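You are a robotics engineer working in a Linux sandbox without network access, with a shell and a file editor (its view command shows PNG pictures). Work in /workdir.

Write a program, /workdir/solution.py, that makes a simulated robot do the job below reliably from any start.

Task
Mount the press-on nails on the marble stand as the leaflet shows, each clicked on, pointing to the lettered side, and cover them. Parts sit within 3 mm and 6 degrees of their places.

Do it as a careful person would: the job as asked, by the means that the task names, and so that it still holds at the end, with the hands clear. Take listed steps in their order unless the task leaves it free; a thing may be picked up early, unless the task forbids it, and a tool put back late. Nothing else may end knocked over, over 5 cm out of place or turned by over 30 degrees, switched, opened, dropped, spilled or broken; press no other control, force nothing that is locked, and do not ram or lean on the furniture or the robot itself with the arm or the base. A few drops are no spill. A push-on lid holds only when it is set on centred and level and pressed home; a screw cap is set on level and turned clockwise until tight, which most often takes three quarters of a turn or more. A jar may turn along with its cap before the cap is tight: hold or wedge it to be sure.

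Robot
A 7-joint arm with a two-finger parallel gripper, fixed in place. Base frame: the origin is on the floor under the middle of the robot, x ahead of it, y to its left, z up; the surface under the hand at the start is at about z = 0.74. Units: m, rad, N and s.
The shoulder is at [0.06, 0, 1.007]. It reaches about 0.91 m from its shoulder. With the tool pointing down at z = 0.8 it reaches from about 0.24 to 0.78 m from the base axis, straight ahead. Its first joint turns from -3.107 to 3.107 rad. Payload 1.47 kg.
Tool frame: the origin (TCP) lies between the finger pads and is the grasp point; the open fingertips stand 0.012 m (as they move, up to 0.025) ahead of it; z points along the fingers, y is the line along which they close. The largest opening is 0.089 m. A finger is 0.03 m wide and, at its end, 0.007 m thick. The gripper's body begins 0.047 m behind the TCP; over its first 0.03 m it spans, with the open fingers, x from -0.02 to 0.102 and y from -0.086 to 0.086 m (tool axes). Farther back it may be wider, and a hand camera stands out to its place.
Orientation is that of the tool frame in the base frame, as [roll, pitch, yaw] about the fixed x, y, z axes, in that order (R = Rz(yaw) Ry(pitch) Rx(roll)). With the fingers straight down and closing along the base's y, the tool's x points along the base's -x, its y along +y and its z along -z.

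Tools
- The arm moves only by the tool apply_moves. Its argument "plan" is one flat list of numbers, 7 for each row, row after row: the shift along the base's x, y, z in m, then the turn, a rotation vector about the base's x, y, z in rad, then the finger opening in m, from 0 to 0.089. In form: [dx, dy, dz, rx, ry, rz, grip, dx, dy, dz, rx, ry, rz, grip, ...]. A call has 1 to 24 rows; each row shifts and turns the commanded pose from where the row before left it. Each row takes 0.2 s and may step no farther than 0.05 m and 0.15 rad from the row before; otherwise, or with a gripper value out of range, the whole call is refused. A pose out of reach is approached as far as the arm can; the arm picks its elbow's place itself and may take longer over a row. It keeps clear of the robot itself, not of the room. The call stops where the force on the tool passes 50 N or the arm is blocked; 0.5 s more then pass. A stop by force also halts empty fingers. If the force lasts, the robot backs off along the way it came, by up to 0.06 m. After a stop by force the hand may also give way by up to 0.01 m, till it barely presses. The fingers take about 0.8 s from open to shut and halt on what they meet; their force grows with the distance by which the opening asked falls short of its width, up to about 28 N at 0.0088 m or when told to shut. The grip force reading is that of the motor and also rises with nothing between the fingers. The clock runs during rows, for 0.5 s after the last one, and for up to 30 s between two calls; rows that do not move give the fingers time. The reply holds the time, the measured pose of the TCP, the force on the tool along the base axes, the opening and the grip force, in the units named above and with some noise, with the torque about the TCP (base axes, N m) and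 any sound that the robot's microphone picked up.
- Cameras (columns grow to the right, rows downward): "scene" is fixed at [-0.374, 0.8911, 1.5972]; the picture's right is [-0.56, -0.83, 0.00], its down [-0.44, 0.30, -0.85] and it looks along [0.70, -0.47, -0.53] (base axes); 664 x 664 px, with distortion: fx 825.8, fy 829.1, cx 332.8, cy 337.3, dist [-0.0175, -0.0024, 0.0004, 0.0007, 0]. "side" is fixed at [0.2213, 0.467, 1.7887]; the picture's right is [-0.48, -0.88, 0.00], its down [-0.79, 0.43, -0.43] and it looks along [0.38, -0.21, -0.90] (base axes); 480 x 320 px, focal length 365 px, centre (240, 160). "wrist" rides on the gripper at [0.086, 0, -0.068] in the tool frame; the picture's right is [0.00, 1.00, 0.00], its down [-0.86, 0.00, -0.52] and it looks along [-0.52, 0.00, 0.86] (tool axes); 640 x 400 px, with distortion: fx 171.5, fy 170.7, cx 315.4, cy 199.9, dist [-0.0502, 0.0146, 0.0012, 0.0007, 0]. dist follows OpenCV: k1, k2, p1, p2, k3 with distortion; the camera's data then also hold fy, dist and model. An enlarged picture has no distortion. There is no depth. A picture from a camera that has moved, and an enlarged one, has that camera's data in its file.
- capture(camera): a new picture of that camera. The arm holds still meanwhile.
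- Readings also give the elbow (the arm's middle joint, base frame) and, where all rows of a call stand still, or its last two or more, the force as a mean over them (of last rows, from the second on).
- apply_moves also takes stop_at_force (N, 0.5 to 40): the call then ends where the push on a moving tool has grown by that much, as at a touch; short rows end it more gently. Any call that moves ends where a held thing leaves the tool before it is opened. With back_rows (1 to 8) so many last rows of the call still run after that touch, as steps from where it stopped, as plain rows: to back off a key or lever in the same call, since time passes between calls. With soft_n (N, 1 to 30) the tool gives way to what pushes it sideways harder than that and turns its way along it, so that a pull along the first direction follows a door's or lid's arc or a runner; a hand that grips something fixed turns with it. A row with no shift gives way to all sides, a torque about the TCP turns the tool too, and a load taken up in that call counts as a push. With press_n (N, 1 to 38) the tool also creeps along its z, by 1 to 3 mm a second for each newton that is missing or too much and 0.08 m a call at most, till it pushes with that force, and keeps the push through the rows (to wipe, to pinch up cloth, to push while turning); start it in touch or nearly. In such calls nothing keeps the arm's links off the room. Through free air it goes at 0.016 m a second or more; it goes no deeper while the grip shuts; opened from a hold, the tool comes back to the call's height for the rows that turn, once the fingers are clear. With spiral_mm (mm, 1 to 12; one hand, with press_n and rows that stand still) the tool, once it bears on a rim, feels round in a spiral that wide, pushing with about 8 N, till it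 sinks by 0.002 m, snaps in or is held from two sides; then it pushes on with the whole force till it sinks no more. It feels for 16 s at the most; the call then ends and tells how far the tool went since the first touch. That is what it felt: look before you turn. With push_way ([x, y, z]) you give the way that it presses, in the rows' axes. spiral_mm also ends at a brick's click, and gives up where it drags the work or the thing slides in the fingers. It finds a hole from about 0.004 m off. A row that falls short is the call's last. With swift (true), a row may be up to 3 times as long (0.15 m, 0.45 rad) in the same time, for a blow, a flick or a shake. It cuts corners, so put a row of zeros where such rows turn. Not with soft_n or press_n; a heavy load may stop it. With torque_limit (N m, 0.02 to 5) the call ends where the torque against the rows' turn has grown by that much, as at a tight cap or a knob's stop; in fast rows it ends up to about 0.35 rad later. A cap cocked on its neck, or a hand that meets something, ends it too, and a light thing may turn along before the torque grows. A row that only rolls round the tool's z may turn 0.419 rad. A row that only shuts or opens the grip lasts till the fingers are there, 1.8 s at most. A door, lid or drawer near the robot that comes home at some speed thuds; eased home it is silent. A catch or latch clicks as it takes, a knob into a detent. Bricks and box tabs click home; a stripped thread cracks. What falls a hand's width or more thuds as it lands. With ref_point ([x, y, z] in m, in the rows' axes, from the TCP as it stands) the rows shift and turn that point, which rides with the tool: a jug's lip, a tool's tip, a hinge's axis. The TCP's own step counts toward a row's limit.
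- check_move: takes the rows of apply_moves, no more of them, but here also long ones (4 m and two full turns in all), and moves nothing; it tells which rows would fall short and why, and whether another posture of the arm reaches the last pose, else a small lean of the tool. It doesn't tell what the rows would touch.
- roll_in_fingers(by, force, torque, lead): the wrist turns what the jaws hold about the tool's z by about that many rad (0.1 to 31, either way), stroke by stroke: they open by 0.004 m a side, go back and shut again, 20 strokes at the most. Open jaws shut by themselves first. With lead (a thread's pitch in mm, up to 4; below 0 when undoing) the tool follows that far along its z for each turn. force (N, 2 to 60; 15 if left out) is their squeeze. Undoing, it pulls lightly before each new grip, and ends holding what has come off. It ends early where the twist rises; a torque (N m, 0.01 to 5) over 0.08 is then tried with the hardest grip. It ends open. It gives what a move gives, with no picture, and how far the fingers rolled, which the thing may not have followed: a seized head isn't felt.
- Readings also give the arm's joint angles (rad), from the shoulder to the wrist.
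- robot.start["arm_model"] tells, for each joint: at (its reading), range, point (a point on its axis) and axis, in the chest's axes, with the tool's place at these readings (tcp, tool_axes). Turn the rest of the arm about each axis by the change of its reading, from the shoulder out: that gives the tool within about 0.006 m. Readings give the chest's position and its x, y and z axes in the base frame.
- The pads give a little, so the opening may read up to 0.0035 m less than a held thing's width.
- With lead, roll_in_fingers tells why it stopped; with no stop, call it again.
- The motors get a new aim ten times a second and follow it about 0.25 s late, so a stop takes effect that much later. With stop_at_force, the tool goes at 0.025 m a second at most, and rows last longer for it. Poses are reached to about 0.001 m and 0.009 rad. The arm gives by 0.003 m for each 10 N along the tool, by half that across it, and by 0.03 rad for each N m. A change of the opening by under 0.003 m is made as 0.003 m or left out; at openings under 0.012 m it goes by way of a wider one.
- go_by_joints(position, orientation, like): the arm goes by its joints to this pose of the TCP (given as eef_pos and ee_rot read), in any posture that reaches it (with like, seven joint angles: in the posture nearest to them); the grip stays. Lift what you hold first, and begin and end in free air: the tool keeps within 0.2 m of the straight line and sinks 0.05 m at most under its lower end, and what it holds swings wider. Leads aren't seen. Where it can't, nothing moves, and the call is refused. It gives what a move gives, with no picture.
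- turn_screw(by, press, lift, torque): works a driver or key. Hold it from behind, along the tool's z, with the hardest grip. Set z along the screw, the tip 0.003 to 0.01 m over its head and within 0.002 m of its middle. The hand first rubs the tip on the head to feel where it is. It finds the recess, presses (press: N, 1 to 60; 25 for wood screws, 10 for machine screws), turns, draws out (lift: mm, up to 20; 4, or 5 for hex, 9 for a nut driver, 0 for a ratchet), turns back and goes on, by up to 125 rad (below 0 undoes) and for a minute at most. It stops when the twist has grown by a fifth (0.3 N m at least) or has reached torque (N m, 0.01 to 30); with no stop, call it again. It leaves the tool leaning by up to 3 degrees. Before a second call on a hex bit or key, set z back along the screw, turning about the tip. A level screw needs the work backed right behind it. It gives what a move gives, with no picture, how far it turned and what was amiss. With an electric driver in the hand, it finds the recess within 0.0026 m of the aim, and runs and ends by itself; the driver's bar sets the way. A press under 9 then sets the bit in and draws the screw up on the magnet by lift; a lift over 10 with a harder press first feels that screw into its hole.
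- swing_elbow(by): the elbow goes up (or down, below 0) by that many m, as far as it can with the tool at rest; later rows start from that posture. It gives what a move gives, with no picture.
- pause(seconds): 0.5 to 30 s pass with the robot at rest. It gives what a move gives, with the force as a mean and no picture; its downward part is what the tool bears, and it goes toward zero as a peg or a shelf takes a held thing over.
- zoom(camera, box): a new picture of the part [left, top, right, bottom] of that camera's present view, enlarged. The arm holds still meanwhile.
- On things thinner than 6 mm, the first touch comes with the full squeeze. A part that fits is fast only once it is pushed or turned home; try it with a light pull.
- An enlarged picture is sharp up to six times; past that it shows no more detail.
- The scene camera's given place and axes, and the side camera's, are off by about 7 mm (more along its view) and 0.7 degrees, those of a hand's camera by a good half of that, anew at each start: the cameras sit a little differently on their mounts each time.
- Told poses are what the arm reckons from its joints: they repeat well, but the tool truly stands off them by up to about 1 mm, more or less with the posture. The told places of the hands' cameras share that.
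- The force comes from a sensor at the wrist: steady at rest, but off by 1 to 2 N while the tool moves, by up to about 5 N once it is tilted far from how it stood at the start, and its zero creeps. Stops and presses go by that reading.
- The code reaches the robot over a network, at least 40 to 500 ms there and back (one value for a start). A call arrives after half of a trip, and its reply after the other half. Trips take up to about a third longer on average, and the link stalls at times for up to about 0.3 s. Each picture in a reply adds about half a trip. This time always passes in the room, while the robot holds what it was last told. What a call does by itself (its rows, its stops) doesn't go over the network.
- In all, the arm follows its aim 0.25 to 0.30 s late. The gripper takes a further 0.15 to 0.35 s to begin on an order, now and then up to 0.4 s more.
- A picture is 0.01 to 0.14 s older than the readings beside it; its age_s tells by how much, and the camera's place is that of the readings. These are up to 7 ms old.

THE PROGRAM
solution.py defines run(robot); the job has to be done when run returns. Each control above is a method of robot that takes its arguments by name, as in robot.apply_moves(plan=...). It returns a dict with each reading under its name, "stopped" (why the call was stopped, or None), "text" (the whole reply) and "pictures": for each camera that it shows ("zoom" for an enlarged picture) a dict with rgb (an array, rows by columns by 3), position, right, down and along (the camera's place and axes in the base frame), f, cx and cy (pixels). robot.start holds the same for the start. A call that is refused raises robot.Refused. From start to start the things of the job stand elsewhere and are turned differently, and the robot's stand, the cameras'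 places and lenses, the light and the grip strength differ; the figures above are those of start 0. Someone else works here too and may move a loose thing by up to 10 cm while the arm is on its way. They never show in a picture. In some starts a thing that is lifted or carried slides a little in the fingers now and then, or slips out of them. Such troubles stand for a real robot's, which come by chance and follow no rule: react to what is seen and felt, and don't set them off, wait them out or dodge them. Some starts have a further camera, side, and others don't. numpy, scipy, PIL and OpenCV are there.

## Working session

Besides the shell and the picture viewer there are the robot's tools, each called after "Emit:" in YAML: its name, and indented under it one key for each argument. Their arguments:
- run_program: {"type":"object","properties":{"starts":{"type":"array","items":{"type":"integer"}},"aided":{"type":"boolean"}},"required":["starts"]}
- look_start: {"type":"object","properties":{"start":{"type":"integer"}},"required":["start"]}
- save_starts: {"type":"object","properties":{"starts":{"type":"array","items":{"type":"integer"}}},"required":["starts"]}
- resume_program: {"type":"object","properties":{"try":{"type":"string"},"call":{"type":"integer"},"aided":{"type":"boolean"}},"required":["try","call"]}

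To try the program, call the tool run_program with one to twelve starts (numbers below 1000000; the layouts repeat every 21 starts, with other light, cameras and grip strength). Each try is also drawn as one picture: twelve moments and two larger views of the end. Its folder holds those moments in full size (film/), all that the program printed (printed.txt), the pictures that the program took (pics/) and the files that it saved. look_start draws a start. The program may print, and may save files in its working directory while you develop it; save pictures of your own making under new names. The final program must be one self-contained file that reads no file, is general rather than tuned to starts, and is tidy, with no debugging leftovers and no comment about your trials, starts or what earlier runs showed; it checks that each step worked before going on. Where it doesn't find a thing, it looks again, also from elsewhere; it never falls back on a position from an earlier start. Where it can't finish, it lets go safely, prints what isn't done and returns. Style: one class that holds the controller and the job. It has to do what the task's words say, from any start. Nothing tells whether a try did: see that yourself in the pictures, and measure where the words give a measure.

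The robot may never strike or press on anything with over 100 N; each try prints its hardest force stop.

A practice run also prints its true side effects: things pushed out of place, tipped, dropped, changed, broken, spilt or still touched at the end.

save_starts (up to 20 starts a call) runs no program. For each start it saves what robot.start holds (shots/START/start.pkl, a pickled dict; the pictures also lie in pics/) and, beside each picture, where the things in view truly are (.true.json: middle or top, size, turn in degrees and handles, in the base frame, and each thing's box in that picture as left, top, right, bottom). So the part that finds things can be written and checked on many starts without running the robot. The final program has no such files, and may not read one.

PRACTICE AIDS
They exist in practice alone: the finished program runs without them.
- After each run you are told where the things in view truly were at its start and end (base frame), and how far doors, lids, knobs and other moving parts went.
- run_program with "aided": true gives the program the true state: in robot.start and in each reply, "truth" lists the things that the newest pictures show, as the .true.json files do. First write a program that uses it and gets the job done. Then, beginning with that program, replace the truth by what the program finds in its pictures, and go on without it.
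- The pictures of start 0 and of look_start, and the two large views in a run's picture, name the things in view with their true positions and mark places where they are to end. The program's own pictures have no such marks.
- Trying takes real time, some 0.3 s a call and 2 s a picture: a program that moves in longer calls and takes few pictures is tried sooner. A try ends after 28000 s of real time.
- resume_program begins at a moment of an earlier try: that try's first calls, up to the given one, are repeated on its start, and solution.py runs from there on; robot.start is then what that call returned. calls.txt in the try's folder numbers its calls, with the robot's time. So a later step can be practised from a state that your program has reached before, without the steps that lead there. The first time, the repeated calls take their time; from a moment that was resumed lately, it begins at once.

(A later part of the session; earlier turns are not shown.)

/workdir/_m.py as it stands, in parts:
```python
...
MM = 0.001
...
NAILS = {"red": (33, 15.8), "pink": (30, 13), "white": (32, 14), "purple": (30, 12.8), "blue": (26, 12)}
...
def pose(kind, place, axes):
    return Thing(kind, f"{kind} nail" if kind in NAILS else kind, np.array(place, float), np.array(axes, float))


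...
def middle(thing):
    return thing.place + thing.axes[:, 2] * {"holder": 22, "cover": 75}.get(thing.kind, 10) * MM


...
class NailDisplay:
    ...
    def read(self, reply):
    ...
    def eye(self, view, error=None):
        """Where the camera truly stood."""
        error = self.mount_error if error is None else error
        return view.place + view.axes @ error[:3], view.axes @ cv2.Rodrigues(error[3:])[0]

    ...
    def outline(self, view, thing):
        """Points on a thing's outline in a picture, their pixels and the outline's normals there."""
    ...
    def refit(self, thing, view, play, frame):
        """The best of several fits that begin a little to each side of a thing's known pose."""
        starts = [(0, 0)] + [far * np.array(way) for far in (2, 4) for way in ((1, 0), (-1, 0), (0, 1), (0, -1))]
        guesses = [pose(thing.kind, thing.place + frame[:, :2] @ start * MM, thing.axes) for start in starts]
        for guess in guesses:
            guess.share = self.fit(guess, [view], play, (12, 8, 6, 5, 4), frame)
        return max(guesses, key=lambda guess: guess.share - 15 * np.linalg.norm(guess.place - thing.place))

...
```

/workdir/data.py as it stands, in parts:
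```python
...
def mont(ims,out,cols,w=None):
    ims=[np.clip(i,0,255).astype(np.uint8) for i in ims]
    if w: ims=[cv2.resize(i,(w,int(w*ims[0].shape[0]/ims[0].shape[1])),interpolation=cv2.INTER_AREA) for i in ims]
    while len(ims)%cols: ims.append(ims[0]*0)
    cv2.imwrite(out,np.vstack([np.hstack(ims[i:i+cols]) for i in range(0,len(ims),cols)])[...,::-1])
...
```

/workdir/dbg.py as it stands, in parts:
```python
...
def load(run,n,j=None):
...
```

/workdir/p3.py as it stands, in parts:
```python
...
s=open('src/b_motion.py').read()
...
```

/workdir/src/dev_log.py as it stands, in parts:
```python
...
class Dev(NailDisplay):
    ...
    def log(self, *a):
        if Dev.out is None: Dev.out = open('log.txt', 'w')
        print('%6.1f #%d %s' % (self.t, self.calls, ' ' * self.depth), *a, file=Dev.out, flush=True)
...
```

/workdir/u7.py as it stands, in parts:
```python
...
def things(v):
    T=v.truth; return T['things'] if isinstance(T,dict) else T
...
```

View /workdir/m.png

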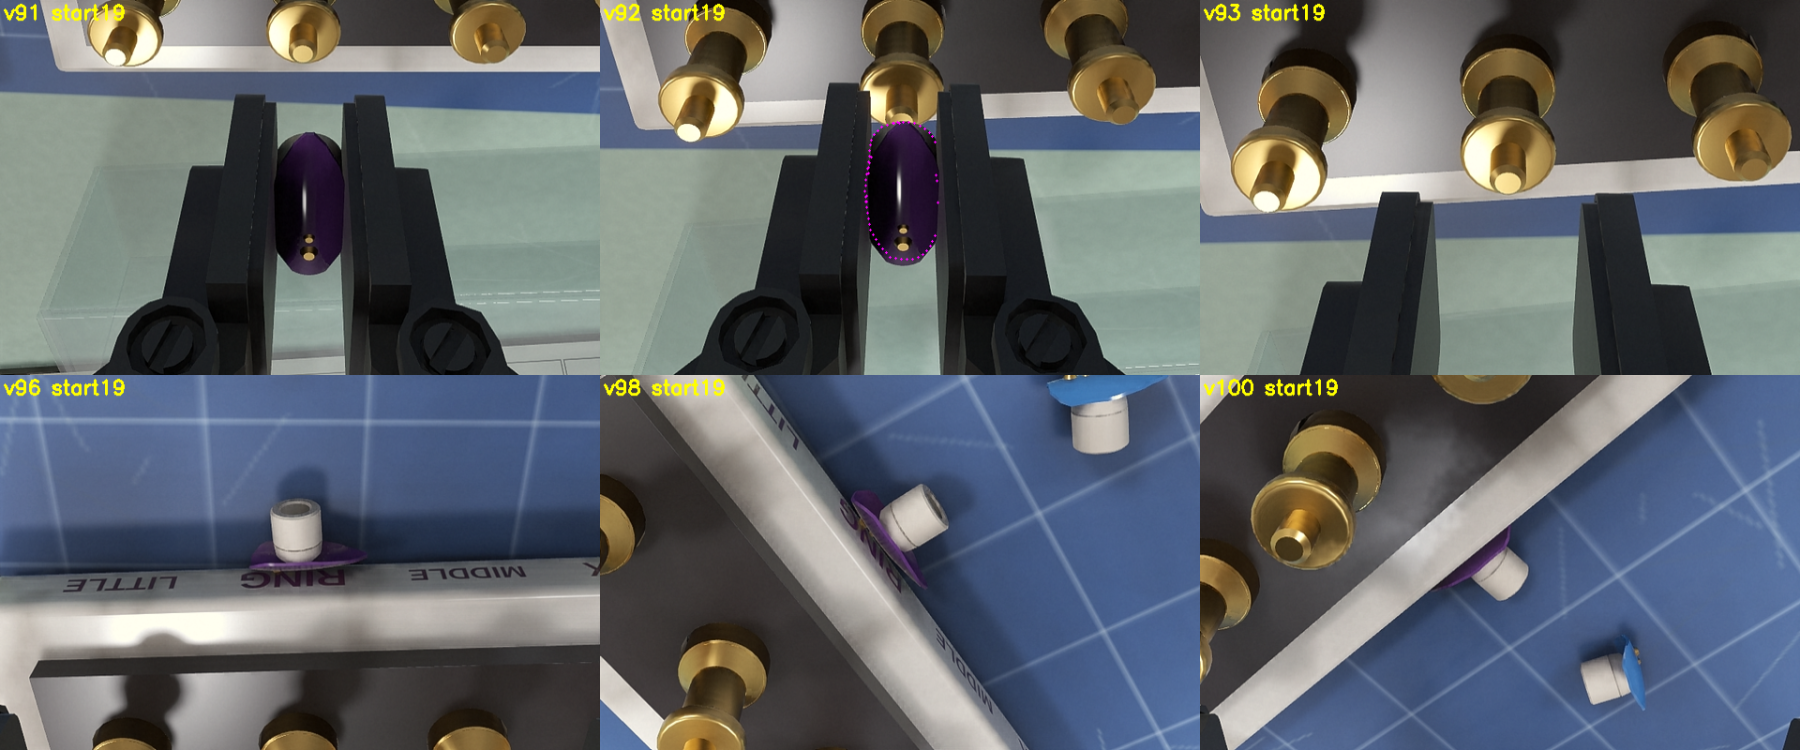

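```bash
cd /workdir; cat > w7.py <<'E'
from dbg import *
from u7 import things
import re
runs=['018_start%d'%s for s in (6,7,12,16,17,18,19)]
for run in runs:
    L=open('runs/'+run+'/log.txt').read(); j=None; print(run)
    for blk in re.split(r'\n(?=[^\n]* insert )',L)[1:]:
        blk=re.split(r'\n[^\n]* (?:release|let_go)',blk)[0]; out=[]
        for m in list(re.finditer(r'refit v(\d+) <(\w+) [^\n]*\n[^\n]* hold ',blk))[:4]:
            j,v=load(run,int(m[1]),j); h=j.held
            if h.kind=='cover': continue
            T=min([t for t in things(v) if (h.kind+' p' in t['name'] or h.kind=='holder' and t['name']=='nail tip holder')],key=lambda t:np.linalg.norm(t['centre']-middle(h)),default=None)
            if T is None: continue
            r=j.refit(h,v,(3,1,4,0,2,4*(h.kind in NAILS)),j.axes)
            tz=T['centre'][2]-(.023 if h.kind=='holder' else .009)
            out.append('true%+5.1f fit%+5.1f s%.2f'%((tz-h.place[2])*1e3,(r.place[2]-h.place[2])*1e3,r.share)); kind=h.kind
        if out: print('  ',kind.ljust(7),' | '.join(out))
E
python3 w7.py
```

```text
018_start6
   holder  true +0.5 fit +1.8 s0.82 | true +0.5 fit +2.1 s0.82
   holder  true -1.4 fit -0.1 s0.78 | true -1.5 fit +0.1 s0.73
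   holder  true +0.6 fit +2.0 s0.78 | true +0.9 fit +2.2 s0.84
   holder  true +0.4 fit +2.4 s0.84 | true +1.1 fit +2.4 s0.82
   holder  true +1.1 fit +0.9 s0.81 | true +0.6 fit +0.7 s0.84
   purple  true -1.4 fit -0.1 s0.62 | true -1.0 fit -0.2 s0.62 | true -1.5 fit -0.1 s0.66
   red     true -1.8 fit -3.0 s0.55 | true -2.1 fit -2.9 s0.53 | true +0.5 fit -0.9 s0.52 | true -0.1 fit -1.5 s0.53
   white   true -1.1 fit -0.9 s0.65 | true -1.7 fit -1.1 s0.62
   red     true -1.9 fit -0.7 s0.64 | true -1.2 fit -1.3 s0.60
   blue    true +0.2 fit -1.0 s0.69 | true +0.1 fit -3.0 s0.73
   pink    true +0.2 fit -1.1 s0.60 | true +0.1 fit -0.5 s0.61
018_start7
   holder  true -0.3 fit +0.5 s0.78 | true -0.1 fit +0.5 s0.80
   holder  true +0.1 fit +0.7 s0.75 | true +0.4 fit +0.4 s0.75
   holder  true +0.7 fit +0.7 s0.73 | true -0.2 fit +0.5 s0.68
   holder  true -0.0 fit +0.2 s0.83 | true +0.1 fit +0.4 s0.79
   holder  true -0.6 fit -0.0 s0.80 | true -0.7 fit -0.4 s0.85
   purple  true +0.2 fit -0.5 s0.60 | true +0.2 fit -0.8 s0.65
   blue    true -1.4 fit -0.7 s0.78 | true -1.8 fit -0.9 s0.74
   pink    true +0.2 fit +0.2 s0.61 | true +0.8 fit -0.3 s0.73 | true -2.3 fit -2.0 s0.71 | true -3.0 fit -3.0 s0.65
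   pink    true -0.2 fit -1.0 s0.64 | true -0.1 fit -0.8 s0.59
   red     true -3.1 fit -1.3 s0.49 | true -2.4 fit -0.8 s0.57 | true -1.0 fit +1.0 s0.60 | true -1.3 fit -0.2 s0.57
018_start12
   holder  true -0.8 fit +0.4 s0.77 | true -0.4 fit +0.1 s0.72
   holder  true -0.3 fit +0.1 s0.83 | true -0.2 fit +0.9 s0.83
   holder  true +1.0 fit +1.2 s0.84 | true +0.7 fit +1.2 s0.80
   holder  true +0.4 fit +0.8 s0.75 | true -0.2 fit +0.9 s0.71
   holder  true -0.2 fit +0.8 s0.77 | true -0.5 fit +0.5 s0.81
   purple  true +0.1 fit -4.1 s0.64 | true -0.2 fit -0.5 s0.58
   red     true -1.1 fit -0.9 s0.60 | true -0.8 fit -0.7 s0.56
   blue    true -0.2 fit -1.5 s0.57 | true -0.9 fit -3.8 s0.68
   pink    true -0.4 fit -1.1 s0.46 | true -0.4 fit -0.0 s0.59
018_start16
   holder  true -2.3 fit -0.7 s0.58 | true -2.6 fit -1.0 s0.61 | true -0.9 fit +1.4 s0.63
   holder  true -1.7 fit -0.0 s0.69 | true -2.0 fit -0.2 s0.69 | true -1.1 fit +0.5 s0.67
   holder  true -1.4 fit +0.5 s0.69 | true -1.5 fit +0.3 s0.76
   holder  true -1.1 fit +0.1 s0.48 | true -1.0 fit +0.4 s0.45
   holder  true -1.4 fit +0.4 s0.72 | true -2.1 fit +0.3 s0.74
   purple  true -1.7 fit -0.6 s0.53 | true -2.3 fit -0.4 s0.56 | true -1.9 fit -0.2 s0.56 | true -2.0 fit +0.1 s0.52
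   red     true -2.6 fit -1.6 s0.59 | true -3.1 fit -1.5 s0.59 | true -1.0 fit -0.0 s0.55
   white   true -3.0 fit -0.6 s0.60 | true -3.1 fit -0.2 s0.56 | true -1.4 fit +1.1 s0.58
   blue    true -3.5 fit -2.3 s0.59 | true -3.6 fit -2.2 s0.55 | true -1.1 fit -0.9 s0.60
   pink    true -2.8 fit -0.9 s0.57 | true -3.5 fit -0.2 s0.57 | true -1.1 fit -0.3 s0.50 | true -2.2 fit +0.9 s0.57
018_start17
   holder  true -0.4 fit +0.4 s0.74 | true -0.9 fit +0.6 s0.79
   holder  true -0.9 fit -0.2 s0.83 | true -1.4 fit -0.0 s0.84 | true -1.6 fit -0.0 s0.83 | true -1.7 fit -0.3 s0.82
   holder  true -0.1 fit +0.7 s0.78 | true -0.4 fit +0.6 s0.81
   holder  true -1.6 fit -0.2 s0.79 | true -1.1 fit -0.0 s0.81
   holder  true -1.5 fit -0.2 s0.82 | true -1.1 fit -0.2 s0.83
   purple  true -1.5 fit -1.2 s0.57 | true -1.0 fit -0.7 s0.59
   red     true -1.5 fit -0.6 s0.65 | true -1.4 fit -1.0 s0.66 | true -1.8 fit -0.3 s0.66
   white   true -0.8 fit -0.5 s0.61 | true -1.0 fit +0.6 s0.61
   pink    true -0.7 fit -0.7 s0.62 | true -1.3 fit -0.6 s0.66
   blue    true -0.2 fit -1.2 s0.67 | true -0.4 fit -1.1 s0.66
018_start18
   holder  true -0.6 fit +0.0 s0.80 | true -1.3 fit -0.0 s0.81
   holder  true -0.4 fit +0.3 s0.75 | true -0.9 fit -0.1 s0.78
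   holder  true -1.1 fit -0.2 s0.77 | true -1.1 fit -0.6 s0.74
   holder  true -0.9 fit +0.3 s0.64 | true -0.2 fit +0.4 s0.65
   holder  true -0.9 fit +0.0 s0.80 | true -0.5 fit +0.1 s0.77
   purple  true -1.9 fit -1.5 s0.57 | true -1.1 fit -0.9 s0.60 | true -1.7 fit -0.3 s0.59 | true -0.7 fit -0.4 s0.61
   red     true -1.5 fit -1.7 s0.62 | true -1.7 fit -0.4 s0.60
   white   true +2.1 fit +2.7 s0.66 | true +2.4 fit +2.0 s0.69 | true +0.1 fit -0.2 s0.71
   pink    true -1.1 fit -1.7 s0.54 | true -0.7 fit -0.5 s0.66
   blue    true -1.1 fit -2.3 s0.63 | true -1.1 fit -4.4 s0.69
018_start19
   holder  true +0.8 fit +1.6 s0.78 | true +0.1 fit +1.3 s0.73
   holder  true +3.3 fit +2.8 s0.85 | true +2.7 fit +2.7 s0.89
   holder  true +1.5 fit +1.4 s0.80 | true +1.6 fit +1.3 s0.86
   holder  true +0.8 fit +0.6 s0.79 | true +1.0 fit +0.4 s0.80
   holder  true +1.0 fit +0.9 s0.80 | true +0.8 fit +1.0 s0.70
   purple  true +4.5 fit +3.0 s0.78 | true +4.3 fit +2.9 s0.75
```

```bash
cd /workdir; cat > w8.py <<'E'
from dbg import *
from u7 import things
import re
ims=[]
for run,pat in (('018_start6','red'),('018_start7','pink'),('018_start7','red')):
    L=open('runs/'+run+'/log.txt').read(); j=None; print(run,pat)
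    k=L.index('SETBACK the %s nail does not go in'%pat); blk=L[L.rfind(' insert ',0,k):k]
    for i,m in enumerate(re.finditer(r'refit v(\d+) <(\w+) \[([^]]*)\] rpy\[([^]]*)\] s(\S+)>[^\n]*\n[^\n]* hold [^\n]*\n[^\n]*refit v\d+ <holder \[([^]]*)\]',blk)):
        j,v=load(run,int(m[1]),j); p=np.array(m[3].split(),float); hp=np.array(m[6].split(),float); a=np.array(m[4].split(),float)
        h=pose(pat,p*MM,Rotation.from_euler('xyz',a,degrees=True).as_matrix()); H=pose('holder',hp*MM,np.eye(3))
        T=[t for t in things(v) if pat+' p' in t['name']][0]; TH=min([t for t in things(v) if t['name']=='nail tip holder'],key=lambda t:np.linalg.norm(t['centre']-middle(H)))
        print(' est nail-holder',(p-hp).round(1),a,m[5],'true',((np.array(T['centre'])-TH['centre'])*1e3).round(0),T['yaw'],T.get('tilt'),TH.get('tilt'))
        if i in (0,3): 
            im=np.clip(v.rgb*j.balance*1.3,0,255).astype(np.uint8).copy()
            for t in (h,H):
                for u in j.outline(v,t)[1][::2]: cv2.circle(im,tuple(np.round(u).astype(int).tolist()),1,(0,255,0),-1)
            ims.append(im[:,170:470])
    print(re.findall(r'feel_down [^\n]*True (\[[^]]*\])',blk))
mont(ims,'m.png',6,330)
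E
python3 w8.py
```

```text
018_start6 red
 est nail-holder [-0.5 -0.2 52.2] [ -0.    0.2 179.2] 0.51 true [-2.  0. 36.] -93.0 13 0
 est nail-holder [ 2.5 -0.6 51.6] [  0.2   1.2 179.5] 0.50 true [-1.  0. 38.] -93.0 11 0
 est nail-holder [-0.6  0.  52.2] [  0.1  -0.2 179.4] 0.51 true [-4.  1. 38.] -93.0 11 0
 est nail-holder [ 0.9 -0.2 51.5] [  0.1  -0.3 179. ] 0.50 true [-3.  1. 37.] -94.0 11 0
 est nail-holder [-0.4  0.2 51.4] [ -0.1   1.  179.5] 0.51 true [-5.  1. 38.] -93.0 10 0
 est nail-holder [-1.3 -1.5 52.3] [  0.3  -1.1 179.2] 0.53 true [-4. -1. 38.] -93.0 10 0
['[ 0.6 -0.2 -0.5]', '[ 0.3 -0.1 -1.8]', '[ 0.6  0.5 -2.1]', '[ 0.1 -0.2 -2.3]', '[ 0.4 -0.6 -3.2]', '[ 0.1 -0.2 -2. ]']
018_start7 pink
 est nail-holder [ 1.  -0.2 51.7] [  0.1   0.  168.3] 0.71 true [-3.  0. 40.] -101.0 1 0
 est nail-holder [-2.   0.4 51.8] [ -0.1  -1.  168.1] 0.49 true [-4.  0. 37.] -101.0 1 0
 est nail-holder [-1.2 -0.5 51.4] [ -0.3  -0.6 171.2] 0.46 true [-2. -1. 36.] -101.0 1 0
 est nail-holder [ 1.3 -1.2 51.9] [ -0.    0.4 170.2] 0.53 true [ 0. -1. 37.] -104.0 1 0
 est nail-holder [-0.9  0.9 51.7] [  0.1   0.2 166.7] 0.57 true [-1.  2. 37.] -106.0 1 0
 est nail-holder [ 0.4 -1.2 51.3] [  0.2   2.1 168.6] 0.53 true [-1. -1. 37.] -105.0 1 0
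['[-0.2 -1.  -5.2]', '[ 0.2 -0.7 -3.1]', '[ 0.2 -0.4 -2. ]', '[ 0.8  0.2 -3.2]', '[ 0.5  0.3 -2.2]', '[-0.5  0.4 -1.9]']
018_start7 red
 est nail-holder [ 0.7 -1.3 51.8] [  0.1  -1.8 167.1] 0.54 true [-1. -2. 37.] -97.0 19 0
 est nail-holder [ 2.8 -0.4 51.5] [ -0.4   1.2 166.6] 0.54 true [-1. -1. 38.] -95.0 19 0
 est nail-holder [-1.2 -0.6 51.6] [ -0.1   0.5 169.7] 0.59 true [-5. -1. 38.] -94.0 19 0
 est nail-holder [ 1.1 -0.5 51.4] [ -0.4   0.1 168. ] 0.57 true [-2.  0. 38.] -96.0 19 0
 est nail-holder [-1.1  0.1 51.7] [  0.   -0.8 167.1] 0.63 true [-4.  0. 38.] -96.0 18 0
 est nail-holder [-0.4 -0.8 51.8] [  0.   -1.1 168.1] 0.60 true [-3. -1. 38.] -95.0 18 0
['[ 0.2  0.3 -0.9]', '[ 1.1 -0.1 -2.2]', '[ 0.6 -0.2 -2. ]', '[ 0.3  0.1 -2.3]', '[ 0.5 -0.1 -3.2]', '[ 0.4 -0.4 -1.6]']
```

View /workdir/m.png

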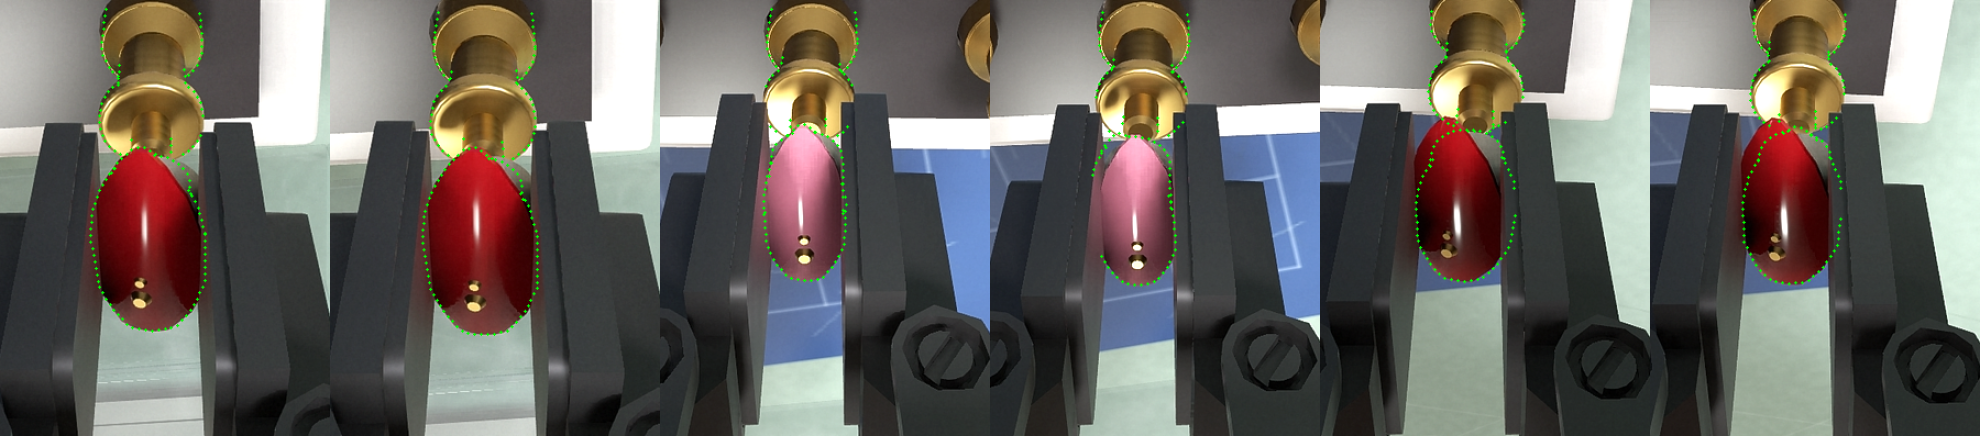

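```bash
cd /workdir; cat > w9.py <<'E'
from dbg import *
from u7 import things
import re
for run in sorted(glob.glob('runs/01[678]*')):
    run=run[5:]; L=open('runs/'+run+'/log.txt').read(); j=None; out=[]
    for m in re.finditer(r'recognise \[v(\d+)\] <(\w+) \[([^]]*)\](?:(?!recognise|SETBACK).)*? hold \[([^]]*)\] w(\S+) <(\w+)[^\n]*\n[^\n]* insert (?:(?!SETBACK).)*?(?:in_hand|refit) v(\d+)',L,re.S):
        if m[2] in ('holder','cover'): continue
        j,v=load(run,int(m[7]),j); T=[t for t in things(v) if m[2]+' p' in t['name']]
        if T: out.append('%s w%s t%d'%(m[2][:3],m[5],T[0].get('tilt',0)))
    print(run.ljust(12),' | '.join(out))
E
python3 w9.py; grep -h "mount \[\|fingertips" runs/018*/log.txt | sed -E 's/ +/ /g' | cut -c1-150
```

```text
016_start0   pur w12.8 t0 | red w15.6 t11 | whi w13.6 t0 | pin w12.8 t0 | blu w12.4 t0
016_start1   pur w12.7 t0 | whi w13.7 t0 | red w15.6 t0 | pin w12.7 t1 | blu w12.4 t0
016_start2   pur w12.8 t0 | whi w13.6 t0 | pin w12.8 t1 | blu w12.3 t0 | red w15.6 t0
016_start3   pur w12.8 t0 | whi w13.6 t0 | blu w12.4 t0 | pin w12.8 t0 | red w15.6 t0
016_start4   pur w12.7 t0 | red w15.5 t13 | whi w13.6 t1 | red w15.5 t0 | pin w12.7 t1 | blu w12.5 t0
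016_start5   pur w12.7 t0 | whi w13.5 t1 | red w15.7 t1 | pin w12.7 t1 | blu w12.4 t0
017_start10  pur w12.7 t0 | pin w12.7 t0 | blu w12.4 t0 | whi w13.6 t0 | red w15.5 t0
017_start11  pur w13.0 t0 | whi w13.7 t0 | red w15.5 t0 | pin w13.0 t0 | blu w12.2 t1
017_start12  
017_start13  pur w12.8 t0 | whi w13.6 t2 | red w15.7 t0 | pin w12.8 t0 | blu w12.5 t0
017_start14  pur w12.9 t0 | whi w13.7 t0 | blu w12.6 t0 | pin w12.9 t0 | red w15.5 t0
017_start15  pur w12.8 t0 | whi w13.6 t1 | red w15.6 t0 | blu w12.4 t0 | pin w12.8 t0
017_start16  red w15.5 t0 | blu w12.5 t0 | pin w12.7 t0 | pur w12.7 t0
017_start17  pur w12.9 t0 | red w15.5 t14 | red w15.5 t0 | whi w13.7 t0 | pin w12.9 t0
017_start6   pur w12.9 t1 | whi w13.7 t3
017_start7   
017_start8   pur w12.7 t0 | whi w13.7 t0 | red w15.6 t0 | pin w12.7 t2 | blu w12.3 t0
017_start9   pur w12.9 t0 | whi w13.7 t0 | red w15.5 t0 | pin w12.9 t1 | blu w12.6 t7
018_start12  pur w12.9 t0 | red w15.6 t0 | blu w12.5 t0 | pin w12.9 t0
018_start16  pur w12.7 t0 | red w15.5 t0 | whi w13.5 t0 | blu w12.5 t0 | pin w12.7 t0
018_start17  pur w12.9 t0 | red w15.5 t0 | whi w13.7 t0 | pin w12.9 t0 | blu w12.6 t0
018_start18  pur w12.7 t0 | red w15.6 t0 | whi w13.7 t3 | pin w12.7 t0 | blu w12.3 t0
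018_start19  pur w12.8 t2
018_start6   pur w12.9 t0 | red w15.7 t13 | whi w13.7 t0 | red w15.7 t0 | blu w12.3 t0 | pin w12.9 t0
018_start7   pur w13.0 t0 | blu w12.2 t0 | pin w13.0 t3 | pin w13.0 t0 | red w15.5 t19
 41.6 #32 fit stand [v1 v2 v3 ..] s0.95 d [-0.7 5.42 0. ] [0. 0. 1.03] mount [ 1.96 -3.24 3.58 -0.11 0.8 0.37]
 131.6 #87 fit stand [v9 v10 v11 ..] s0.96 d [-1.07 3.61 0. ] [0. 0. 0.48] mount [ 5.81 -0.51 4.24 0.44 0.87 -0.03]
 131.6 #87 fit fingertips [v8] s0.63 d [ 0.41 -0.48 0. ] [0. 0. 0.]
 131.6 #87 fit stand [v9 v10 v11 ..] s0.93 d [-0.08 -0.04 0. ] [0. 0. 0.01] mount [ 6.08 -0.88 4.23 0.37 0.81 -0.05]
 30.6 #32 fit stand [v1 v2 v3 ..] s0.95 d [1.9 0.51 0. ] [ 0. 0. -0.58] mount [ 0.83 -1.55 1.76 -0.24 -0.04 0.46]
 100.6 #84 fit stand [v9 v10 v11 ..] s0.80 d [-2.75 2.48 0. ] [0. 0. 0.42] mount [ 2.73 -2.41 1.26 -0.14 -0.16 -0.06]
 100.6 #84 fit fingertips [v8] s0.47 d [ 2.28 1.22 -0.01] [0. 0. 0.]
 100.6 #84 fit stand [v9 v10 v11 ..] s0.81 d [-0.04 1.47 0. ] [0. 0. 0.06] mount [ 1.74 -2.49 1.47 -0.15 0.14 -0.04]
 33.1 #33 fit stand [v1 v2 v3 ..] s0.99 d [-2.67 -3.04 0. ] [ 0. 0. -0.09] mount [-1.64 -1.99 -2.09 0.1 -0.15 -0.02]
 91.3 #75 fit stand [v9 v10 v11 ..] s0.99 d [-0.91 -1.41 0. ] [ 0. 0. -0.19] mount [-3.69 -3.16 -2.67 0.11 -0.1 0.19]
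 91.3 #75 fit fingertips [v8] s0.53 d [1.8 0.36 0. ] [0. 0. 0.]
 91.3 #75 fit stand [v9 v10 v11 ..] s0.96 d [-0. 0.08 0. ] [0. 0. 0.02] mount [-3.99 -3.16 -2.67 0.11 -0.02 0.19]
 47.6 #32 fit stand [v1 v2 v3 ..] s0.87 d [4.78 3.61 0. ] [ 0. 0. -0.27] mount [ 0.67 -0.11 4.98 -0.7 -0.09 0.15]
 128.1 #75 fit stand [v9 v10 v11 ..] s0.95 d [0.29 1.51 0. ] [0. 0. 0.29] mount [ 2.37 1.9 5.4 -0.48 -0.08 -0.11]
 128.1 #75 fit fingertips [v8] s0.57 d [ 0.35 -0.84 0. ] [0. 0. 0.]
 128.1 #75 fit stand [v9 v10 v11 ..] s0.88 d [-0.1 -0.02 0. ] [0. 0. 0.] mount [ 2.47 1.46 5.4 -0.57 -0.1 -0.12]
 32.0 #32 fit stand [v1 v2 v3 ..] s0.99 d [ 0.31 -1.25 0. ] [0. 0. 0.01] mount [-2.04 1.48 -2.2 0.12 0.13 -0.52]
 101.2 #80 fit stand [v9 v10 v11 ..] s0.90 d [-2.27 -1.2 0. ] [ 0. 0. -0.31] mount [ 0.35 -0.25 -1.77 0.18 -0.37 -0.33]
 101.2 #80 fit fingertips [v8] s0.61 d [ 0.89 1. -0. ] [0. 0. 0.]
 101.2 #80 fit stand [v9 v10 v11 ..] s0.91 d [-0. 0.18 0. ] [ 0. 0. -0.] mount [ 0.26 -0.28 -1.61 0.18 -0.34 -0.32]
 36.6 #32 fit stand [v1 v2 v3 ..] s0.97 d [0.33 2.49 0. ] [0. 0. 0.54] mount [ 0.74 -2.42 6.28 0.17 0.16 0.28]
 120.4 #87 fit stand [v9 v10 v11 ..] s0.92 d [0.5 0.47 0. ] [ 0. 0. -0.02] mount [ 2.13 -0.53 5.71 0.36 0.06 0.26]
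 120.4 #87 fit fingertips [v8] s0.55 d [ 2.45 0.26 -0. ] [0. 0. 0.]
 120.4 #87 fit stand [v9 v10 v11 ..] s0.89 d [-0.01 0.04 0. ] [0. 0. 0.02] mount [ 1.96 -0.57 5.73 0.35 0.11 0.25]
 39.3 #34 fit stand [v1 v2 v3 ..] s0.97 d [-2.27 4.37 0. ] [0. 0. 0.95] mount [ 4.29 0.2 -8.81 0.26 -0.16 0.14]
 117.2 #87 fit stand [v9 v10 v11 ..] s0.90 d [-0.69 2.07 0. ] [ 0. 0. -0.23] mount [ 6.27 0.31 -9.32 0.39 -0.12 -0.03]
 189.0 #136 fit stand [v17 v18 v19 ..] s0.80 d [ 1.63 -2.55 0. ] [0. 0. 1.25] mount [ 2.06 -1.74 -11.06 -0.43 0.29 -1.1 ]
 189.0 #136 fit fingertips [v16] s0.53 d [-0.55 -0.97 -0. ] [0. 0. 0.]
 189.0 #136 fit stand [v17 v18 v19 ..] s0.76 d [0.2 0.39 0. ] [ 0. 0. -2.32] mount [ 5.95 -1.11 -10.09 -0.31 -0.93 0.89]
```

```bash
cd /workdir; grep "REFUSED" runs/018_start7/log.txt | sed -E 's/ +/ /g; s/go_by_joints it found no way there; nothing//' | tail -9; echo; cat runs/01[678]*/log.txt | grep REFUSED | grep -v "3\.0[5-9]" | sed -E 's/ +/ /g; s/go_by_joints it found no way there; nothing//' | cut -c1-190 | head -30; python3 - <<'E'
import pickle,numpy as np
s=pickle.load(open('runs/018_start7/start.pkl','rb')); print(np.round(s['arm_model']['range'],2).tolist(), s['joint angles'], s['eef_pos'])
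E
grep -n -B6 -A3 "note <white" runs/018_start12/log.txt | tail -14 | sed -E 's/ +/ /g'| cut -c1-170; tail -12 runs/018_start7/calls.txt | cut -c1-200
```

```text
1820.0 #1330 REFUSED  [ 0.84 0.73 -0.65 0.87 -2.73 -1.65 0.58] [ 2.5 -0.73 -1.74 2.06 -0.82 1.11 -1.77] [0.46 0.27 1.05] [0.47 0.27 0.86]
1942.8 #1429 REFUSED  [-0.12 -0.8 -0.98 3.05 -2.52 0.13 0.93] [-0.78 -1.92 -0.74 3.06 -0.91 0.96 -0.02] [ 0.33 -0.15 0.88] [ 0.13 -0.28 1.07]
1947.1 #1433 REFUSED  [-0.43 -0.87 -0.86 3.07 -2.43 -0.01 0.88] [ 0.28 -1.92 -0.01 3.06 -0.84 1.17 -0.25] [ 0.31 -0.17 0.91] [ 0.29 -0.09 1.12]
1950.1 #1436 REFUSED  [-0.51 -0.88 -0.76 3.08 -2.38 -0.06 0.87] [ 0.3 -1.92 0.01 3.06 -0.81 1.23 -0.31] [ 0.31 -0.17 0.91] [ 0.28 -0.09 1.11]
1953.0 #1439 REFUSED  [-0.51 -0.88 -0.76 3.08 -2.38 -0.06 0.87] [ 0.31 -1.92 0.01 3.06 -0.82 1.23 -0.3 ] [ 0.31 -0.17 0.91] [ 0.28 -0.09 1.11]
1956.0 #1442 REFUSED  [-0.51 -0.88 -0.76 3.08 -2.38 -0.06 0.87] [ 0.3 -1.92 0.01 3.06 -0.81 1.23 -0.31] [ 0.31 -0.17 0.91] [ 0.28 -0.09 1.11]
1959.0 #1445 REFUSED  [-0.51 -0.88 -0.76 3.08 -2.38 -0.06 0.87] [ 0.3 -1.92 0.01 3.06 -0.81 1.23 -0.31] [ 0.31 -0.17 0.91] [ 0.28 -0.09 1.11]
1961.9 #1448 REFUSED  [-0.51 -0.88 -0.76 3.08 -2.38 -0.06 0.87] [ 0.31 -1.92 0.01 3.06 -0.82 1.23 -0.3 ] [ 0.31 -0.17 0.91] [ 0.28 -0.09 1.11]
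1964.9 #1451 REFUSED  [-0.51 -0.88 -0.76 3.08 -2.38 -0.06 0.87] [ 0.3 -1.92 0.01 3.06 -0.81 1.23 -0.31] [ 0.31 -0.17 0.91] [ 0.28 -0.09 1.11]

 465.5 #323 REFUSED  [ 1.55 0.22 -0.89 2.37 0.31 0.52 -1.46] [ 2.33 -0.32 -1.85 2.34 -0.49 0.62 -1.72] [0.43 0.28 0.82] [0.47 0.22 0.85]
1239.7 #889 REFUSED  [-0.57 -0.5 0.92 2.91 0.82 0.6 1.07] [-0.91 -0.82 1.3 2.83 1.06 0.94 1.54] [0.34 0.06 0.81] [0.33 0.06 0.8 ]
 301.4 #240 REFUSED  [ 1.29 0.36 -0.83 2.29 -0.41 0.25 -2.19] [ 2.4 -0.3 -2.09 2.29 -0.9 0.51 -2.06] [0.55 0.22 0.84] [0.55 0.14 0.85]
 303.4 #241 REFUSED  [ 0.95 0.18 -0.65 2.35 -0.17 0.33 -2.58] [ 2.06 -0.73 -1.76 2.03 -0.82 1.12 -2.48] [0.55 0.14 0.85] [0.55 0.06 0.87]
 917.4 #722 REFUSED  [-1.56 -0.29 2.03 2.37 0.6 0.59 -0.43] [-0.65 0.33 1.05 2.25 -0.32 0.62 -1.21] [0.47 0.21 0.82] [0.51 0.2 0.85]
 920.9 #723 REFUSED  [-1.9 -0.26 2.27 2.24 0.49 0.67 -1.78] [-0.46 0.46 0.91 1.94 -0.44 0.96 -2.49] [0.51 0.2 0.85] [0.55 0.19 0.87]
 574.0 #360 REFUSED  [-1.29 -0.95 1.78 2.31 0.99 0.79 -2.38] [-0.98 -0.94 1.62 2.58 1.01 0.85 -2.26] [0.48 0.17 0.79] [0.39 0.14 0.79]
 977.4 #618 REFUSED  [-1.28 -0.24 0.67 2.83 1.49 0.77 -2.61] [-1.61 -0.4 1.18 2.85 1.94 0.79 -2.4 ] [ 0.38 -0.12 0.82] [ 0.4 -0.12 0.81]
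1392.2 #875 REFUSED  [ 1.48 -0.11 -1.65 2.52 -0.32 0.65 1.53] [ 0.89 0.21 -1.06 2.32 0.15 0.74 2. ] [ 0.44 -0.07 0.82] [ 0.49 -0.09 0.84]
1395.4 #876 REFUSED  [ 1.88 -0.23 -2.04 2.31 -0.41 0.78 2.41] [ 0.71 0.35 -0.96 2.09 0.37 0.89 2.59] [ 0.49 -0.09 0.84] [ 0.54 -0.1 0.86]
 297.3 #240 REFUSED  [ 1.11 0.44 -0.82 2.25 -0.31 0.16 -2.28] [ 2.33 -0.39 -2.17 2.21 -0.99 0.49 -2.06] [0.6 0.15 0.84] [0.6 0.07 0.85]
 299.0 #241 REFUSED  [ 0.66 0.24 -0.51 2.29 -0.09 0.26 -2.69] [ 2.09 -0.75 -1.86 1.89 -0.8 1.14 -2.57] [0.6 0.07 0.85] [0.59 0. 0.87]
 345.8 #279 REFUSED  [ 1.24 0.46 -0.84 2.23 -0.48 0.14 -2.1 ] [ 2.47 -0.38 -2.2 2.21 -1.05 0.48 -1.95] [0.59 0.22 0.84] [0.59 0.13 0.85]
 347.7 #280 REFUSED  [ 0.73 0.24 -0.47 2.29 -0.2 0.24 -2.54] [ 2.19 -0.76 -1.87 1.87 -0.8 1.15 -2.5 ] [0.59 0.13 0.85] [0.59 0.05 0.87]
 547.2 #439 REFUSED  [-1.15 0.36 0.99 2.35 0.69 0.14 2.16] [-2.09 -0.48 1.96 2.21 1.08 0.63 2.2 ] [ 0.59 -0.08 0.85] [ 0.59 -0.04 0.86]
 548.5 #440 REFUSED  [-0.59 0.21 0.5 2.29 0.15 0.32 2.82] [-2.09 -0.76 1.88 1.9 0.82 1.13 2.64] [ 0.59 -0.04 0.86] [0.59 0. 0.86]
 24.1 #22 REFUSED  [-0.96 -0.65 1.31 1.87 0.69 1.39 2.44] [-0.77 -0.73 1.11 2.04 0.61 1.54 2.43] [0.43 0.32 1.05] [0.36 0.26 1.03]
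 121.8 #99 REFUSED  [-1.22 -0.79 1.87 1.91 0.84 1.14 2.4 ] [-0.94 -0.73 1.61 2.3 0.88 1.04 2.57] [0.4 0.4 0.85] [0.37 0.3 0.84]
 445.0 #364 REFUSED  [-1.22 -0.83 1.94 2.22 1.36 0.63 2.36] [-0.96 -0.69 1.81 2.45 1.21 0.6 2.54] [0.46 0.34 0.79] [0.39 0.3 0.79]
 461.9 #376 REFUSED  [-0.82 -0.54 1.63 2.47 0.92 0.58 2.73] [-1.06 -0.73 1.69 2.22 0.87 1.05 2.56] [0.39 0.3 0.84] [0.39 0.3 0.84]
 494.1 #402 REFUSED  [-1.55 -0.21 2.05 2.38 0.41 0.58 -0.4 ] [-0.72 0.24 1.09 2.29 -0.26 0.66 -1.31] [0.46 0.22 0.83] [0.49 0.18 0.85]
 497.4 #403 REFUSED  [-1.86 -0.18 2.23 2.29 0.31 0.68 -1.73] [-0.65 0.32 0.98 2.1 -0.34 0.89 -2.63] [0.5 0.18 0.85] [0.53 0.14 0.87]
 24.0 #20 REFUSED  [-0.95 -0.64 1.3 1.88 0.69 1.38 2.44] [-0.76 -0.73 1.11 2.04 0.61 1.54 2.43] [0.43 0.32 1.05] [0.36 0.26 1.03]
 293.5 #198 REFUSED  [ 1.35 0.27 -0.9 2.35 -0.63 0.26 -2.16] [ 2.26 -0.33 -1.93 2.3 -0.91 0.57 -2.19] [0.54 0.21 0.85] [0.54 0.14 0.86]
 359.9 #245 REFUSED  [ 1.45 0.45 -0.86 2.22 -0.42 0.26 -2.05] [ 2.57 -0.33 -2.11 2.26 -1.01 0.55 -1.89] [0.54 0.29 0.84] [0.54 0.2 0.85]
 362.1 #246 REFUSED  [ 1.1 0.21 -0.67 2.33 -0.24 0.31 -2.42] [ 2.19 -0.73 -1.76 2.02 -0.82 1.12 -2.44] [0.54 0.21 0.85] [0.54 0.12 0.87]
 26.5 #21 REFUSED  [-0.95 -0.65 1.31 1.87 0.69 1.39 2.44] [-0.77 -0.73 1.12 2.04 0.61 1.54 2.44] [0.43 0.33 1.05] [0.36 0.26 1.03]
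 626.4 #420 REFUSED  [-1.36 -0.8 1.89 2.29 1.41 0.67 2.05] [-0.9 -0.66 1.65 2.61 1.3 0.61 2.3 ] [0.5 0.25 0.79] [0.39 0.22 0.79]
 769.3 #516 REFUSED  [-1.41 -0.77 1.58 2.31 0.91 1.05 1.96] [-0.98 -0.77 1.52 2.42 0.94 1.03 2.52] [0.47 0.11 0.84] [0.39 0.22 0.84]
 224.0 #183 REFUSED  [-0.65 -0.51 1.29 1.92 0.76 1.06 2.44] [-0.77 -0.57 1.54 1.74 0.85 1.13 2.4 ] [0.39 0.44 1.07] [0.31 0.53 1.07]
[[-3.05, 3.05], [-2.02, 2.06], [-3.05, 3.05], [-0.05, 3.16], [-3.05, 3.05], [-1.66, 3.11], [-3.05, 3.05]] [0.616, -0.143, -0.087, 1.845, -0.014, 1.442, -2.611] [0.4386, 0.2158, 1.09]
70- 253.9 #167 fit white [v37 v38] s0.82 d [-0.02 0.07 0. ] [ 0. 0. -0.12]
71- 253.9 #167 -> True cpu 0.0
72- 253.9 #167 inspect [blue] [ 559.7 -153.4 750. ]
--
360- 885.7 #580 SETBACK the white nail slipped out of the fingers
361- 885.7 #580 SETBACK the white nail slipped out of the fingers
362- 885.7 #580 let_go
363- 885.7 #580 search
364- 892.6 #585 inspect [white] [ 639. -423.1 750. ]
365- 901.5 #591 recognise [v84 v85] <white [ 640.3 -429.7 729.6] rpy[ 7.9 2.5 18.4] s0.60> d [ 0.55 -3.61 -4.74] 
366: 901.5 #591 note <white [ 640.3 -429.7 729.6] rpy[ 7.9 2.5 18.4] s0.60> [v84 v85]
367- 901.5 #591 -> True cpu 0.0
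368- 901.5 #591 mount <blue [ 553.2 -142.6 755.4] rpy[95.4 -2.6 24.7] s0.77>
369- 901.5 #591 plan <blue [ 553.2 -142.6 755.4] rpy[95.4 -2.6 24.7] s0.77>
1443 1957.1 s apply_moves
1444 1958.0 s apply_moves
1445 1959.0 s apply_moves
1446 1960.1 s apply_moves
1447 1961.0 s apply_moves
1448 1961.9 s apply_moves
1449 1963.0 s apply_moves
1450 1964.0 s apply_moves
1451 1964.9 s apply_moves
1452 1966.0 s apply_moves
1453 1966.9 s apply_moves
1454 1967.8 s apply_moves
```

```bash
cd /workdir; cat > w10.py <<'E'
import re,glob,numpy as np
ok=[];no=[];rim=[];hok=[];hrim=[]
for f in sorted(glob.glob('runs/01[678]*/log.txt')):
    L=open(f).read()
    for m in re.finditer(r'feel_down (20|19)\.0 True \[([^]]*)\][^\n]*\n([^\n]*)\n((?:[^\n]*(?:bear|!)[^\n]*\n)*)([^\n]*)',L):
        h=float(m[2].split()[2])+(10.5 if m[1]=='20' else 9.5)
        if m[1]=='20': (rim if 'hold' in m[3] else ok if 'True' in m[5] else no).append(h)
        else: (hrim if 'hold' in m[3] else hok).append(h)
for n,x in (('snap',ok),('nosnap',no),('rim',rim),('holder/cover in',hok),('holder/cover rim',hrim)): print(n,len(x),np.sort(x).round(1) if len(x)<40 else np.percentile(x,[0,2,5,25,50,75,95,98,100]).round(1))
E
python3 w10.py
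```

```text
snap 98 [-1.5 -0.1  0.4  1.   1.5  1.9  2.5  2.7  3.7]
nosnap 5 [0.9 1.  1.7 2.9 3.9]
rim 83 [ 4.5  5.4  7.2  7.8  8.3  9.  10.1 10.4 10.7]
holder/cover in 141 [-2.4 -1.8 -1.2  0.   0.4  0.9  1.6  2.   3.1]
holder/cover rim 112 [3.6 5.  5.5 6.6 7.  7.5 9.1 9.3 9.4]
```

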